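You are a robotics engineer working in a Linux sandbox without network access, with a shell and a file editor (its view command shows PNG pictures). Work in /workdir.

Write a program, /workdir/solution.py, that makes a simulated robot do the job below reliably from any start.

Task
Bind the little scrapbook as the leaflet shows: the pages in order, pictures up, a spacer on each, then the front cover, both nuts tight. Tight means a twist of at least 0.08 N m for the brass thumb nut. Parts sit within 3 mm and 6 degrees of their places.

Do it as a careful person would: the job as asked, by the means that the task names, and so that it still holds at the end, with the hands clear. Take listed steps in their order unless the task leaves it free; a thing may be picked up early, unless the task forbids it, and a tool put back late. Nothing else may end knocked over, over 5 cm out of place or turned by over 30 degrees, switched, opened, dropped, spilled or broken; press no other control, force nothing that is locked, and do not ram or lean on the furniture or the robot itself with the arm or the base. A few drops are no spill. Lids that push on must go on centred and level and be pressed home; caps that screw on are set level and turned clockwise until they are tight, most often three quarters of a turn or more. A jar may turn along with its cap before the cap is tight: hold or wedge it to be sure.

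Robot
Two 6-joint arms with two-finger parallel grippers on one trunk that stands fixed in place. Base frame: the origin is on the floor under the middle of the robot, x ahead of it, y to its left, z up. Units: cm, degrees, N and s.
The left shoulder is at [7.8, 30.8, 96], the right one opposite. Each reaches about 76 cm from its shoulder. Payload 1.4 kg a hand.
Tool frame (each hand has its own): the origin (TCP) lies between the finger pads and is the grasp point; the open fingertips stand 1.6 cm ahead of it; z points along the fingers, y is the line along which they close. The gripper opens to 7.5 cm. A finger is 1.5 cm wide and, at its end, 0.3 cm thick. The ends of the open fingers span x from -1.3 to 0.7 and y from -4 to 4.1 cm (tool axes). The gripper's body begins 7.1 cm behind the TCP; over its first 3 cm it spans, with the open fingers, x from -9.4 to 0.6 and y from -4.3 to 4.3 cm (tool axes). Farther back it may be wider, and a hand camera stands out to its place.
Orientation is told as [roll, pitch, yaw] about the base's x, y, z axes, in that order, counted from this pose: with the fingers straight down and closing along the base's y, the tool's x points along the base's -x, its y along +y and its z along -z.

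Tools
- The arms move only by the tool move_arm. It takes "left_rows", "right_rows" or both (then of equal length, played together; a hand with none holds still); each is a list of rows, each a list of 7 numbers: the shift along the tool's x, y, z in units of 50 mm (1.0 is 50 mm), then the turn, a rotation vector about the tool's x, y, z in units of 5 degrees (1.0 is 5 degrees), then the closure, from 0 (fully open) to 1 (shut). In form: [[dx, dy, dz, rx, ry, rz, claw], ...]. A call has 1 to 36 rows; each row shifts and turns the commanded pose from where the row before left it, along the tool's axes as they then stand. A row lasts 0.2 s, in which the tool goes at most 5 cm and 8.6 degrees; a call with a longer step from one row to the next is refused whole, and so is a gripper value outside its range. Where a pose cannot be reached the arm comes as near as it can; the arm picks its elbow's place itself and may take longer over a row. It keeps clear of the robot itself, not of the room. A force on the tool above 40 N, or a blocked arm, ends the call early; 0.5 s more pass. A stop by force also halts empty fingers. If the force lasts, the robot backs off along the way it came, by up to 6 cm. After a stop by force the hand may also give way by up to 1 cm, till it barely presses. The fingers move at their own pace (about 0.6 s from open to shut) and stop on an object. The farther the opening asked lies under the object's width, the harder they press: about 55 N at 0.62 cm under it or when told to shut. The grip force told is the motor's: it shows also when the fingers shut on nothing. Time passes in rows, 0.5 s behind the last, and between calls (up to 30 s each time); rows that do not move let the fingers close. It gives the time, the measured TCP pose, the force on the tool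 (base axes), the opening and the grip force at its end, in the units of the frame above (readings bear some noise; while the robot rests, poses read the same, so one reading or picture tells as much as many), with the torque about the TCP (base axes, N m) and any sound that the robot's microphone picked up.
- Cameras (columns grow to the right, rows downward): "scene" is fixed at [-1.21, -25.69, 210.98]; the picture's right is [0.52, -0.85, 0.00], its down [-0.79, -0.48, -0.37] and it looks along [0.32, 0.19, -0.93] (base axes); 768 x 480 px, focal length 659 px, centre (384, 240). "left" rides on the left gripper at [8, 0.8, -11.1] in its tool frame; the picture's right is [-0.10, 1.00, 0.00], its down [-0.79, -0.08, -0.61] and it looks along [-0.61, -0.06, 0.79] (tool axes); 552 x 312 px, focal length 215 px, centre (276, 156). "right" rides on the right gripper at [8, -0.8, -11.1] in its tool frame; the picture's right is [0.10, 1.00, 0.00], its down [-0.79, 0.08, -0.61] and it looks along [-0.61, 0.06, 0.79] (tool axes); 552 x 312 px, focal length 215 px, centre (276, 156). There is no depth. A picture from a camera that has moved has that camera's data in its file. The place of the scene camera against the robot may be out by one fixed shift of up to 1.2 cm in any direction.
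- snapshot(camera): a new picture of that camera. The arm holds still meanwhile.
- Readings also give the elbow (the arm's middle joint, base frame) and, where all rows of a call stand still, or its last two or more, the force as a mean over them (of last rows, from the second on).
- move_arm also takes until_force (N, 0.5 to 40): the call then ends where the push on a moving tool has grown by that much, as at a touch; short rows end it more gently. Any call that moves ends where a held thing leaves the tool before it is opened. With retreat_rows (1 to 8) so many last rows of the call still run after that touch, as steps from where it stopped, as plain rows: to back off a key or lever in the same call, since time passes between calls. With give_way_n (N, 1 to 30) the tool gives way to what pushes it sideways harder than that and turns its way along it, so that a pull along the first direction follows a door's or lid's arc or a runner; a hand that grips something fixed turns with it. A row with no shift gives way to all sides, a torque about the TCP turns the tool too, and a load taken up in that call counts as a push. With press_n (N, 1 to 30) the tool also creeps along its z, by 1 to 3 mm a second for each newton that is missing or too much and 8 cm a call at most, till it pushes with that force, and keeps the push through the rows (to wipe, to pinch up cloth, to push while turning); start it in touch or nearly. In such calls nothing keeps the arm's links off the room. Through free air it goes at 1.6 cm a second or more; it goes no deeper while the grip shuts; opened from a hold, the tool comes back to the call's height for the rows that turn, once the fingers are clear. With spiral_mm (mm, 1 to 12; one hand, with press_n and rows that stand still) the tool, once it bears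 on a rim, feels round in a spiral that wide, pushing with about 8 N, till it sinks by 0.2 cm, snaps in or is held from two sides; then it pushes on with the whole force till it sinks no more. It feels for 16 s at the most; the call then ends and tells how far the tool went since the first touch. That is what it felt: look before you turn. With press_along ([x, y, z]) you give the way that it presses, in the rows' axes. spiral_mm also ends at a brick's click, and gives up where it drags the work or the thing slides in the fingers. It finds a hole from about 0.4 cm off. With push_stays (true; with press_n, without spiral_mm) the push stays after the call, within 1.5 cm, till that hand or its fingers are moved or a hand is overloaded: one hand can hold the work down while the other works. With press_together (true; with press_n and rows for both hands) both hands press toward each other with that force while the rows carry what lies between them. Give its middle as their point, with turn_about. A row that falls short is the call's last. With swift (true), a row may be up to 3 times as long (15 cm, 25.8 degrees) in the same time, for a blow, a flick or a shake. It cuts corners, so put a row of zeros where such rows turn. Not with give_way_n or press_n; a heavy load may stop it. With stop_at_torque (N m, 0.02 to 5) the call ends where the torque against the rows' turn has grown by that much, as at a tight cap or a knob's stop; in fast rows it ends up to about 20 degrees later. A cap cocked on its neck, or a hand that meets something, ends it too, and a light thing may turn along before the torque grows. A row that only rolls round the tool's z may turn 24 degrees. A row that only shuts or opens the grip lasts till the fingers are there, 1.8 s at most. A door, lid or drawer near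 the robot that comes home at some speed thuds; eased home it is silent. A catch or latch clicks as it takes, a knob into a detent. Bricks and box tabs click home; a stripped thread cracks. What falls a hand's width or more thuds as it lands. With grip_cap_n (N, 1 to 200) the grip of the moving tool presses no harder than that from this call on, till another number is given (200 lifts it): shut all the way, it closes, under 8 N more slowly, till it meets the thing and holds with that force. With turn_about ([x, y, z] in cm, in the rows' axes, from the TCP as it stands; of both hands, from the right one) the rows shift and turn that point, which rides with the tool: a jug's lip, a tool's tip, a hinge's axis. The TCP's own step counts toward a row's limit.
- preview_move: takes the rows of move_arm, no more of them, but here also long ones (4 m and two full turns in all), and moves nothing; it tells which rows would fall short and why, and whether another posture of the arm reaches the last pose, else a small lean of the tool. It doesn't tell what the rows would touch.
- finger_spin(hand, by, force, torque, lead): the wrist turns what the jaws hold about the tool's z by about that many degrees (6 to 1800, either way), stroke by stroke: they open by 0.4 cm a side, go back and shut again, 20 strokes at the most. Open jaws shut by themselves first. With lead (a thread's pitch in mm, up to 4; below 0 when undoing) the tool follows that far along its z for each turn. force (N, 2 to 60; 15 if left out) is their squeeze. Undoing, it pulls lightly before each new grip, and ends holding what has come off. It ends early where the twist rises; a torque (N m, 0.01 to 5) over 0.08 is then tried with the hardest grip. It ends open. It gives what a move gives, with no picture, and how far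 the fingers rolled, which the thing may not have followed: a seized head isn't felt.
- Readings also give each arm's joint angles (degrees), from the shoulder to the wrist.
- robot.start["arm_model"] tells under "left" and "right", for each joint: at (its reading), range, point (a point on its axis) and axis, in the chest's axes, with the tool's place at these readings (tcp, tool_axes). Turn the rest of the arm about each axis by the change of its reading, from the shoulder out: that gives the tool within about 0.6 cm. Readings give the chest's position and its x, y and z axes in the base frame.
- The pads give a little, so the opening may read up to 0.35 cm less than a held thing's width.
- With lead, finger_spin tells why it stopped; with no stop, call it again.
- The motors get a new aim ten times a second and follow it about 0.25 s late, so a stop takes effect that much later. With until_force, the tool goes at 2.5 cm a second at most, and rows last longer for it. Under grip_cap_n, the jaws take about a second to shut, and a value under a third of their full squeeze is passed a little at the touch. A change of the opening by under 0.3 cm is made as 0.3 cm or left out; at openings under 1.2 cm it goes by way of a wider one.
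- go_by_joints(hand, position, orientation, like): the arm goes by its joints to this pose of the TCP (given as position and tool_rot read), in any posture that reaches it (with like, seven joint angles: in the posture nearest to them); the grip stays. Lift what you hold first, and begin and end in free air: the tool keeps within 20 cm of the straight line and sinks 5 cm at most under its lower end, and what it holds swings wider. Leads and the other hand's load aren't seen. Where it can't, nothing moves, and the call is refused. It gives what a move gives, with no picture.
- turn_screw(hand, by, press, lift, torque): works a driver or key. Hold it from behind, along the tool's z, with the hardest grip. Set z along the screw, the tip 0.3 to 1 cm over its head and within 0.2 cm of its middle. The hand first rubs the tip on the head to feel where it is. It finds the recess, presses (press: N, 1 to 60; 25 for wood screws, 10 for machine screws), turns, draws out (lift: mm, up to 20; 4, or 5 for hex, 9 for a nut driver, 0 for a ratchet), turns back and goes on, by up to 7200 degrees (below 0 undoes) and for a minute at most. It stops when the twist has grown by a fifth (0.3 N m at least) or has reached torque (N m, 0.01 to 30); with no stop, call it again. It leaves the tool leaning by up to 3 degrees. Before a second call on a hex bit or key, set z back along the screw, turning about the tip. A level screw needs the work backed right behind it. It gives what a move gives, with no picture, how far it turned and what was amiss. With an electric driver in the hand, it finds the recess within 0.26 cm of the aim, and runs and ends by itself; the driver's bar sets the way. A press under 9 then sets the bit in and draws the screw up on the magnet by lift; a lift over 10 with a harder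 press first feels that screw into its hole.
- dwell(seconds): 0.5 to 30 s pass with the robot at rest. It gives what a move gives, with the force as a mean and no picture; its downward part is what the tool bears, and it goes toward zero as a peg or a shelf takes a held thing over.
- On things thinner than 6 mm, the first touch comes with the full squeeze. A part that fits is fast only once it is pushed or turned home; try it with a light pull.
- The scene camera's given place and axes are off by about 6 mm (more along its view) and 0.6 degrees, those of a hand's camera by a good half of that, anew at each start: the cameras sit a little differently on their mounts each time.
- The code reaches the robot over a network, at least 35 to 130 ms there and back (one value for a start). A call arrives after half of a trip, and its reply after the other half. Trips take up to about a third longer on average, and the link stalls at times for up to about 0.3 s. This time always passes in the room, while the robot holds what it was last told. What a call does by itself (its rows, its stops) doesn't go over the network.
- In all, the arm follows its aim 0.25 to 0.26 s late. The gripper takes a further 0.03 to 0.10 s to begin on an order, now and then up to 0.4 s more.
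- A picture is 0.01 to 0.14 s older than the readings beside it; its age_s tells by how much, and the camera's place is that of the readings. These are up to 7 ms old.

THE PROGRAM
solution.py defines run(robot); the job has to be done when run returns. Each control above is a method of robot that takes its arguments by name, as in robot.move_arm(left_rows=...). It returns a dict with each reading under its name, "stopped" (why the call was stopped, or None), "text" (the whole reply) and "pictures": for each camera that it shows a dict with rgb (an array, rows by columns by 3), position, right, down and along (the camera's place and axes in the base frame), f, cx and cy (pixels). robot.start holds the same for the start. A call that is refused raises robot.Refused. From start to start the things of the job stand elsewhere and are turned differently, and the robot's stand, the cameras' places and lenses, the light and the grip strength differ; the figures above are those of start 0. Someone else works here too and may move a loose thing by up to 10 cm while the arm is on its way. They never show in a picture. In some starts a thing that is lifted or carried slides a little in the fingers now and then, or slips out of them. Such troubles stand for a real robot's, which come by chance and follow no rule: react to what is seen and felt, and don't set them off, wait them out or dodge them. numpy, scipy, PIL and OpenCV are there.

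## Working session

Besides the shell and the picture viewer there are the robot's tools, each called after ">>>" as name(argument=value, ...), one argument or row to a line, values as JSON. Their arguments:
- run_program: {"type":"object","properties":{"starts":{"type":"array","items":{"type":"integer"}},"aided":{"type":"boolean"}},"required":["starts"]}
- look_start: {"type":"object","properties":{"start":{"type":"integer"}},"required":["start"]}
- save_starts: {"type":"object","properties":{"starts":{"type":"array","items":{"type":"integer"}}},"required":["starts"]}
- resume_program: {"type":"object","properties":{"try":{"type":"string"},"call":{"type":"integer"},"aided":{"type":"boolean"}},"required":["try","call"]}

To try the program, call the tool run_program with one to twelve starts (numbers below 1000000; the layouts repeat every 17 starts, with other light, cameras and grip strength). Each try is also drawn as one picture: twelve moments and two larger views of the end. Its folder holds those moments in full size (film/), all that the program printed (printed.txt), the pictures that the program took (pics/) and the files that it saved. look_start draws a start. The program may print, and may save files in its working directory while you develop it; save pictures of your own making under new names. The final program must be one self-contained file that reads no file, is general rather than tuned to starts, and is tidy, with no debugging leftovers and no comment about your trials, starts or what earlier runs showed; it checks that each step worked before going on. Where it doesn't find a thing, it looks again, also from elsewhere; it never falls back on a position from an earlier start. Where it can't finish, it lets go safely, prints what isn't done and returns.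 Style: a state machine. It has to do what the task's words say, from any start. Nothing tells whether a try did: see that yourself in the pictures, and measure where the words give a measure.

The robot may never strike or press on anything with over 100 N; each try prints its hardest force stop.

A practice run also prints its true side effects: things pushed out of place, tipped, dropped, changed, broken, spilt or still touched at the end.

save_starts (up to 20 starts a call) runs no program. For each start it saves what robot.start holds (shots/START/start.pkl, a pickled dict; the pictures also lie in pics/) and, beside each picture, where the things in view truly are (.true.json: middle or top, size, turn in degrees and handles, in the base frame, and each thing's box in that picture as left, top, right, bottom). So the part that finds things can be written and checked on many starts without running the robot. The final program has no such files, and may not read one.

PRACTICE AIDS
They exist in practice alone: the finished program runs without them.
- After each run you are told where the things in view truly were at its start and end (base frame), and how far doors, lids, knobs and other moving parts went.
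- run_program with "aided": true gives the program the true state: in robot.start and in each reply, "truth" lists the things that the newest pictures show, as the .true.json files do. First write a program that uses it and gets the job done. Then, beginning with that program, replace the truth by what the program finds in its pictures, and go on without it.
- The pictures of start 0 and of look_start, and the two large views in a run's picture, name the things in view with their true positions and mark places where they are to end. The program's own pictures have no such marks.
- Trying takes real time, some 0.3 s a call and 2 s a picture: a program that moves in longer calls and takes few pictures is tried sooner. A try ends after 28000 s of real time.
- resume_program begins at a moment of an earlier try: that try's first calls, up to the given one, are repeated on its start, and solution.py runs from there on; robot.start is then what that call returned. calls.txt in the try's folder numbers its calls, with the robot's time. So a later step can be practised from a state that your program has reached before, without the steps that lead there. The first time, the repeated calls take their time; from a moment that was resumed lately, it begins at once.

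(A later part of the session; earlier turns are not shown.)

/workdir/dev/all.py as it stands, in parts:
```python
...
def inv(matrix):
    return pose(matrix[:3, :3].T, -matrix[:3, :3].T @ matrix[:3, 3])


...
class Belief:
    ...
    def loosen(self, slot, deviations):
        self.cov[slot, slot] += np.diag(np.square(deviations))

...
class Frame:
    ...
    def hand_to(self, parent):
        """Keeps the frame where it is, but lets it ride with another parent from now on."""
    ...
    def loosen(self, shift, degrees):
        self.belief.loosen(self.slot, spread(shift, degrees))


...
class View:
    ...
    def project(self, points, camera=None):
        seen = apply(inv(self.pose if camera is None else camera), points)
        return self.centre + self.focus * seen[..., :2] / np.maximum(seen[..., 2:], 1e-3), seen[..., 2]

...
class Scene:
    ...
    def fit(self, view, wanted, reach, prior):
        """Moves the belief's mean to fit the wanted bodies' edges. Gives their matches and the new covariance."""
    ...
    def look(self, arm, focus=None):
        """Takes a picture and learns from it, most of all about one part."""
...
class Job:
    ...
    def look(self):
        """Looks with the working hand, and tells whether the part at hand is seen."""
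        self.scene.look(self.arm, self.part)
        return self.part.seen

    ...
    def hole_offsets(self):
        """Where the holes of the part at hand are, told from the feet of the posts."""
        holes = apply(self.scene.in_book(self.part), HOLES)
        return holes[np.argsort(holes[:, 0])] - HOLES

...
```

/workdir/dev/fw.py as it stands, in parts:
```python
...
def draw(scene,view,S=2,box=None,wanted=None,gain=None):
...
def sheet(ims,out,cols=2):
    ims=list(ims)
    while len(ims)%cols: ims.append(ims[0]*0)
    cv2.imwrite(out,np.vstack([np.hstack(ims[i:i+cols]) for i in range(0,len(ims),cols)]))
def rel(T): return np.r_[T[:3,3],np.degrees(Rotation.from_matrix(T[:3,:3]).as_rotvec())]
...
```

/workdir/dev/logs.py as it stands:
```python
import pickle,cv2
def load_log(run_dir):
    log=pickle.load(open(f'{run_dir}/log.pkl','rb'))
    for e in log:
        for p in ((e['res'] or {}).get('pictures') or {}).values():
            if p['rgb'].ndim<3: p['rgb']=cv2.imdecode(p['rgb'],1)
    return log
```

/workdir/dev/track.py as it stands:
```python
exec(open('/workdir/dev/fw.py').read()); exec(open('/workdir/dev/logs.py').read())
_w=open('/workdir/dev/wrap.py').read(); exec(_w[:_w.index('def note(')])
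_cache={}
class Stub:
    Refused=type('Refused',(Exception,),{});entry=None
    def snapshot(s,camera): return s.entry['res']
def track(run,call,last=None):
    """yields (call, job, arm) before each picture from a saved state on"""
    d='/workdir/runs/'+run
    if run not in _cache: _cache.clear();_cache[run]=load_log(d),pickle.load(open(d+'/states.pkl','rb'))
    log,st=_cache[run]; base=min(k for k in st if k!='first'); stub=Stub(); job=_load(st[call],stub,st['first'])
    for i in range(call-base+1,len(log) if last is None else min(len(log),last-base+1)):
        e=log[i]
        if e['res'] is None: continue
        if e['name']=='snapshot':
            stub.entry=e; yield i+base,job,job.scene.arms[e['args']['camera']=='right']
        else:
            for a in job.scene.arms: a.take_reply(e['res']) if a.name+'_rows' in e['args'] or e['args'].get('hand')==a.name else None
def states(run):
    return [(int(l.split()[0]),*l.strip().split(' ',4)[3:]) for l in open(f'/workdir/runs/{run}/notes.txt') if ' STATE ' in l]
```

```bash
cd /workdir && cat > dev/t22.py <<'EOF'
exec(open('/workdir/dev/track.py').read())
ims=[]
for run in ['014_start2','014_start12']:
    for call,state,*name in states(run):
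      if state!='pick' or name!=['spacer']: continue
      first=None;n=0
      for c,job,arm in track(run,call):
        sc,part=job.scene,job.part
        if arm.width>7 and first is not None: break
        if arm.width<7 and first is None:
            part.frame.loosen((.15,.04,.02),(.5,.5,2));sc.look(arm,part);part.frame.hand_to(arm);part.level_known=False;first=part.frame.local;continue
        view=sc.look(arm,part)
        if first is None: continue
        n+=1
        st=sc.belief.state;tight=rel(inv(first)@part.frame.local);h=job.hole_offsets().mean(0)
        if n in (1,3) and len(ims)<8:
            u=view.project(part.middle)[0].round().astype(int);ims.append(draw(sc,view,6,(u[0]-62,u[1]-28,u[0]+62,u[1]+28),[part]))
        part.loosen(.3,5);m,cov=sc.fit(view,[part],3,sc.belief.mean.copy());loose=rel(inv(first)@part.frame.local);sc.belief.state=st
        print(run,c,'%.2f'%(part.match or 0),tight[[1,2,3]],loose[[1,2,3]],h)
sheet(ims,'/workdir/v/a.png',2)
EOF
python dev/t22.py
```

```text
014_start2 67 0.89 [ 0.01  0.01 -0.23] [ 0.03  0.03 -0.36] [ -8.78 -18.5    1.25]
014_start2 71 0.78 [0.03 0.02 0.44] [0.14 0.12 1.57] [ 0.12 -0.65  6.82]
014_start2 73 0.81 [0.02 0.02 0.81] [-0.1  -0.09  0.7 ] [ 0.16 -0.19  4.  ]
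014_start2 75 0.83 [0.02 0.02 0.98] [0.05 0.05 1.66] [ 0.27 -0.02  4.14]
014_start2 77 0.79 [0.01 0.01 1.12] [-0.12 -0.1   0.83] [ 0.09 -0.22  3.59]
014_start2 79 0.76 [0.   0.01 1.29] [-0.09 -0.07  1.47] [-0.13 -0.24  3.57]
014_start2 81 0.84 [0.   0.01 1.21] [-0.12 -0.09  0.41] [-0.06 -0.12  4.11]
014_start2 83 0.76 [0.   0.01 1.45] [0.05 0.05 2.03] [0.09 0.13 4.26]
014_start2 85 0.84 [0.   0.01 1.31] [-0.02 -0.01  1.02] [ 0.01 -0.2   4.  ]
014_start2 87 0.85 [-0.    0.01  1.22] [-0.06 -0.04  0.82] [ 0.05 -0.14  4.  ]
014_start2 89 0.79 [-0.01  0.01  1.19] [-0.13 -0.1   0.23] [-0.01 -0.04  4.08]
014_start2 91 0.76 [-0.    0.01  0.64] [-0.07 -0.06 -0.25] [-0.08 -0.04  2.58]
014_start2 93 0.79 [-0.01  0.01  0.63] [-0.1  -0.07 -0.05] [-0.02  0.02  1.37]
014_start2 138 0.96 [0.   0.01 0.12] [0.02 0.02 0.48] [ -8.71 -23.77   1.5 ]
014_start2 142 0.84 [0.01 0.01 0.45] [-0.26 -0.21 -0.35] [ 0.03 -0.66  6.58]
014_start2 144 0.84 [0.  0.  0.8] [-0.2  -0.16  0.47] [ 0.01 -0.28  3.58]
014_start2 146 0.85 [-0.01 -0.    0.9 ] [-0.2  -0.16  0.42] [-0.05 -0.2   3.75]
014_start2 148 0.75 [-0.01 -0.    1.22] [-0.22 -0.17  0.38] [0.03 0.08 4.28]
014_start2 150 0.78 [-0.27 -0.21  0.59] [-0.18 -0.14  0.8 ] [0.22 0.31 3.97]
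014_start2 152 0.83 [-0.28 -0.21  0.45] [-0.28 -0.2   0.04] [-0.07 -0.09  3.93]
014_start2 154 0.90 [-0.27 -0.21  0.5 ] [-0.14 -0.11  0.87] [-0.09 -0.08  3.26]
014_start2 156 0.86 [-0.27 -0.2  -0.02] [-0.16 -0.11 -0.08] [-0.08 -0.07  3.24]
014_start2 158 0.78 [-0.28 -0.18 -1.05] [-0.23 -0.11 -1.94] [-0.07 -0.05  3.2 ]
014_start12 56 0.90 [ 0.01  0.   -0.47] [-0.04 -0.06 -2.3 ] [ -8.3  -17.89   0.93]
014_start12 59 0.87 [ 0.02  0.   -1.24] [-0.   -0.02 -3.91] [ 0.19 -0.07  6.33]
014_start12 61 0.92 [ 0.02 -0.   -2.09] [ 0.03 -0.02 -4.74] [-0.07 -0.04  3.95]
014_start12 63 0.88 [ 0.03 -0.   -3.05] [ 0.02 -0.02 -4.72] [-0.03 -0.05  3.91]
014_start12 65 0.88 [ 0.03 -0.   -3.72] [-0.01 -0.05 -5.19] [ 0.04 -0.05  2.77]
014_start12 67 0.82 [ 0.02 -0.01 -3.52] [-0.02 -0.06 -3.26] [ 0.06 -0.08  1.51]
014_start12 69 0.83 [ 0.02 -0.02 -3.12] [ 0.01 -0.03 -0.87] [ 0.06 -0.08  1.49]
014_start12 112 0.95 [-0.   -0.    0.37] [0.   0.   0.98] [ -8.58 -23.08   0.47]
014_start12 115 0.92 [-0.    0.    0.75] [0.01 0.01 1.36] [ 0.2  -0.11  6.61]
014_start12 117 0.89 [-0.   0.   1.1] [0.02 0.03 1.49] [-0.04 -0.13  4.1 ]
014_start12 119 0.86 [-0.    0.01  1.19] [0.06 0.06 1.9 ] [-0.01  0.1   3.94]
014_start12 121 0.90 [0.01 0.01 1.01] [0.05 0.05 1.01] [-0.06 -0.11  3.65]
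014_start12 123 0.85 [0.01 0.02 1.2 ] [0.04 0.05 1.77] [ 0.02 -0.08  4.03]
014_start12 125 0.83 [0.01 0.01 1.15] [0.1  0.09 1.4 ] [-0.03 -0.01  2.8 ]
014_start12 127 0.75 [0.   0.01 1.22] [-0.01 -0.01  1.76] [ 0.04 -0.04  2.08]
014_start12 129 0.82 [-0.01 -0.    1.42] [-0.05 -0.05  1.79] [ 0.04 -0.05  2.06]
014_start12 171 0.78 [-0.    0.   -0.61] [-0.03  0.04 -2.74] [ -8.77 -29.31   1.73]
014_start12 174 0.89 [-0.    0.   -1.12] [-0.03  0.02 -1.55] [0.51 0.09 5.99]
014_start12 176 0.73 [-0.01  0.   -0.73] [-0.1   0.07  0.01] [ 0.22 -0.23  3.65]
014_start12 178 0.90 [-0.01 -0.   -1.11] [-0.   -0.01 -1.42] [ 0.22 -0.16  4.06]
014_start12 180 0.89 [-0.01 -0.01 -1.47] [-0.01 -0.01 -1.91] [0.14 0.12 3.99]
014_start12 182 0.71 [-0.01 -0.01 -1.06] [-0.03  0.02  0.22] [ 0.12 -0.13  3.53]
014_start12 184 0.92 [-0.01 -0.01 -1.11] [-0.01 -0.01 -1.19] [0.21 0.13 4.23]
014_start12 186 0.90 [-0.01 -0.01 -1.35] [ 0.03 -0.04 -1.7 ] [0.18 0.07 3.99]
014_start12 188 0.79 [-0.01 -0.01 -1.12] [0.04 0.   2.21] [ 0.03 -0.02  3.71]
014_start12 190 0.72 [-0.01 -0.01 -0.84] [-0.12  0.08 -0.61] [0.08 0.05 3.39]
014_start12 192 0.75 [-0.01  0.   -1.01] [-0.07  0.06 -1.32] [ 0.09 -0.    3.67]
014_start12 194 0.70 [-0.01 -0.   -0.84] [-0.03  0.01 -0.52] [0.1  0.04 3.42]
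014_start12 196 0.70 [-0.02  0.   -0.47] [-0.14  0.1  -0.43] [ 0.14 -0.1   3.54]
014_start12 198 0.90 [-0.02 -0.   -0.98] [ 0.03 -0.03 -1.43] [0.14 0.09 3.98]
014_start12 200 0.70 [-0.02  0.   -0.79] [-0.12  0.08 -0.18] [0.08 0.04 3.41]
014_start12 202 0.73 [-0.02  0.01 -1.12] [-0.07  0.07 -1.5 ] [ 0.04 -0.02  3.63]
014_start12 204 0.81 [-0.02  0.01 -1.25] [ 0.02 -0.03 -1.12] [ 0.   -0.02  2.95]
014_start12 206 0.80 [-0.02  0.01 -1.36] [ 0.01 -0.02 -1.58] [-0.03 -0.04  2.58]
014_start12 208 0.83 [-0.02  0.01 -1.5 ] [-0.04  0.02 -1.56] [-0.03 -0.03  2.57]
014_start12 247 0.91 [ 0.    0.01 -0.02] [0.   0.02 0.07] [ -8.68 -34.76   1.77]
014_start12 251 0.80 [-0.    0.01  0.93] [-0.04 -0.02  1.67] [ 0.4  -0.72  6.55]
014_start12 253 0.88 [-0.01 -0.    1.34] [-0.09 -0.08  1.68] [ 0.23 -0.08  4.16]
014_start12 255 0.86 [-0.02 -0.01  1.77] [-0.09 -0.07  2.23] [0.28 0.13 3.95]
014_start12 257 0.85 [-0.03 -0.02  1.74] [-0.06 -0.04  1.66] [0.11 0.02 3.9 ]
014_start12 259 0.75 [-0.04 -0.02  1.68] [-0.08 -0.03  0.97] [ 0.14 -0.03  3.58]
014_start12 261 0.71 [-0.04 -0.02  1.74] [-0.07 -0.03  1.59] [ 0.06 -0.16  3.67]
014_start12 263 0.72 [-0.04 -0.02  1.56] [-0.08 -0.04  0.93] [ 0.09 -0.08  3.48]
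014_start12 265 0.90 [-0.04 -0.02  1.66] [-0.04 -0.02  1.94] [0.12 0.07 4.2 ]
014_start12 267 0.85 [-0.04 -0.02  1.8 ] [-0.01 -0.01  1.72] [ 0.11 -0.01  3.95]
014_start12 269 0.77 [-0.04 -0.02  1.87] [-0.08 -0.04  1.61] [0.09 0.11 2.72]
```

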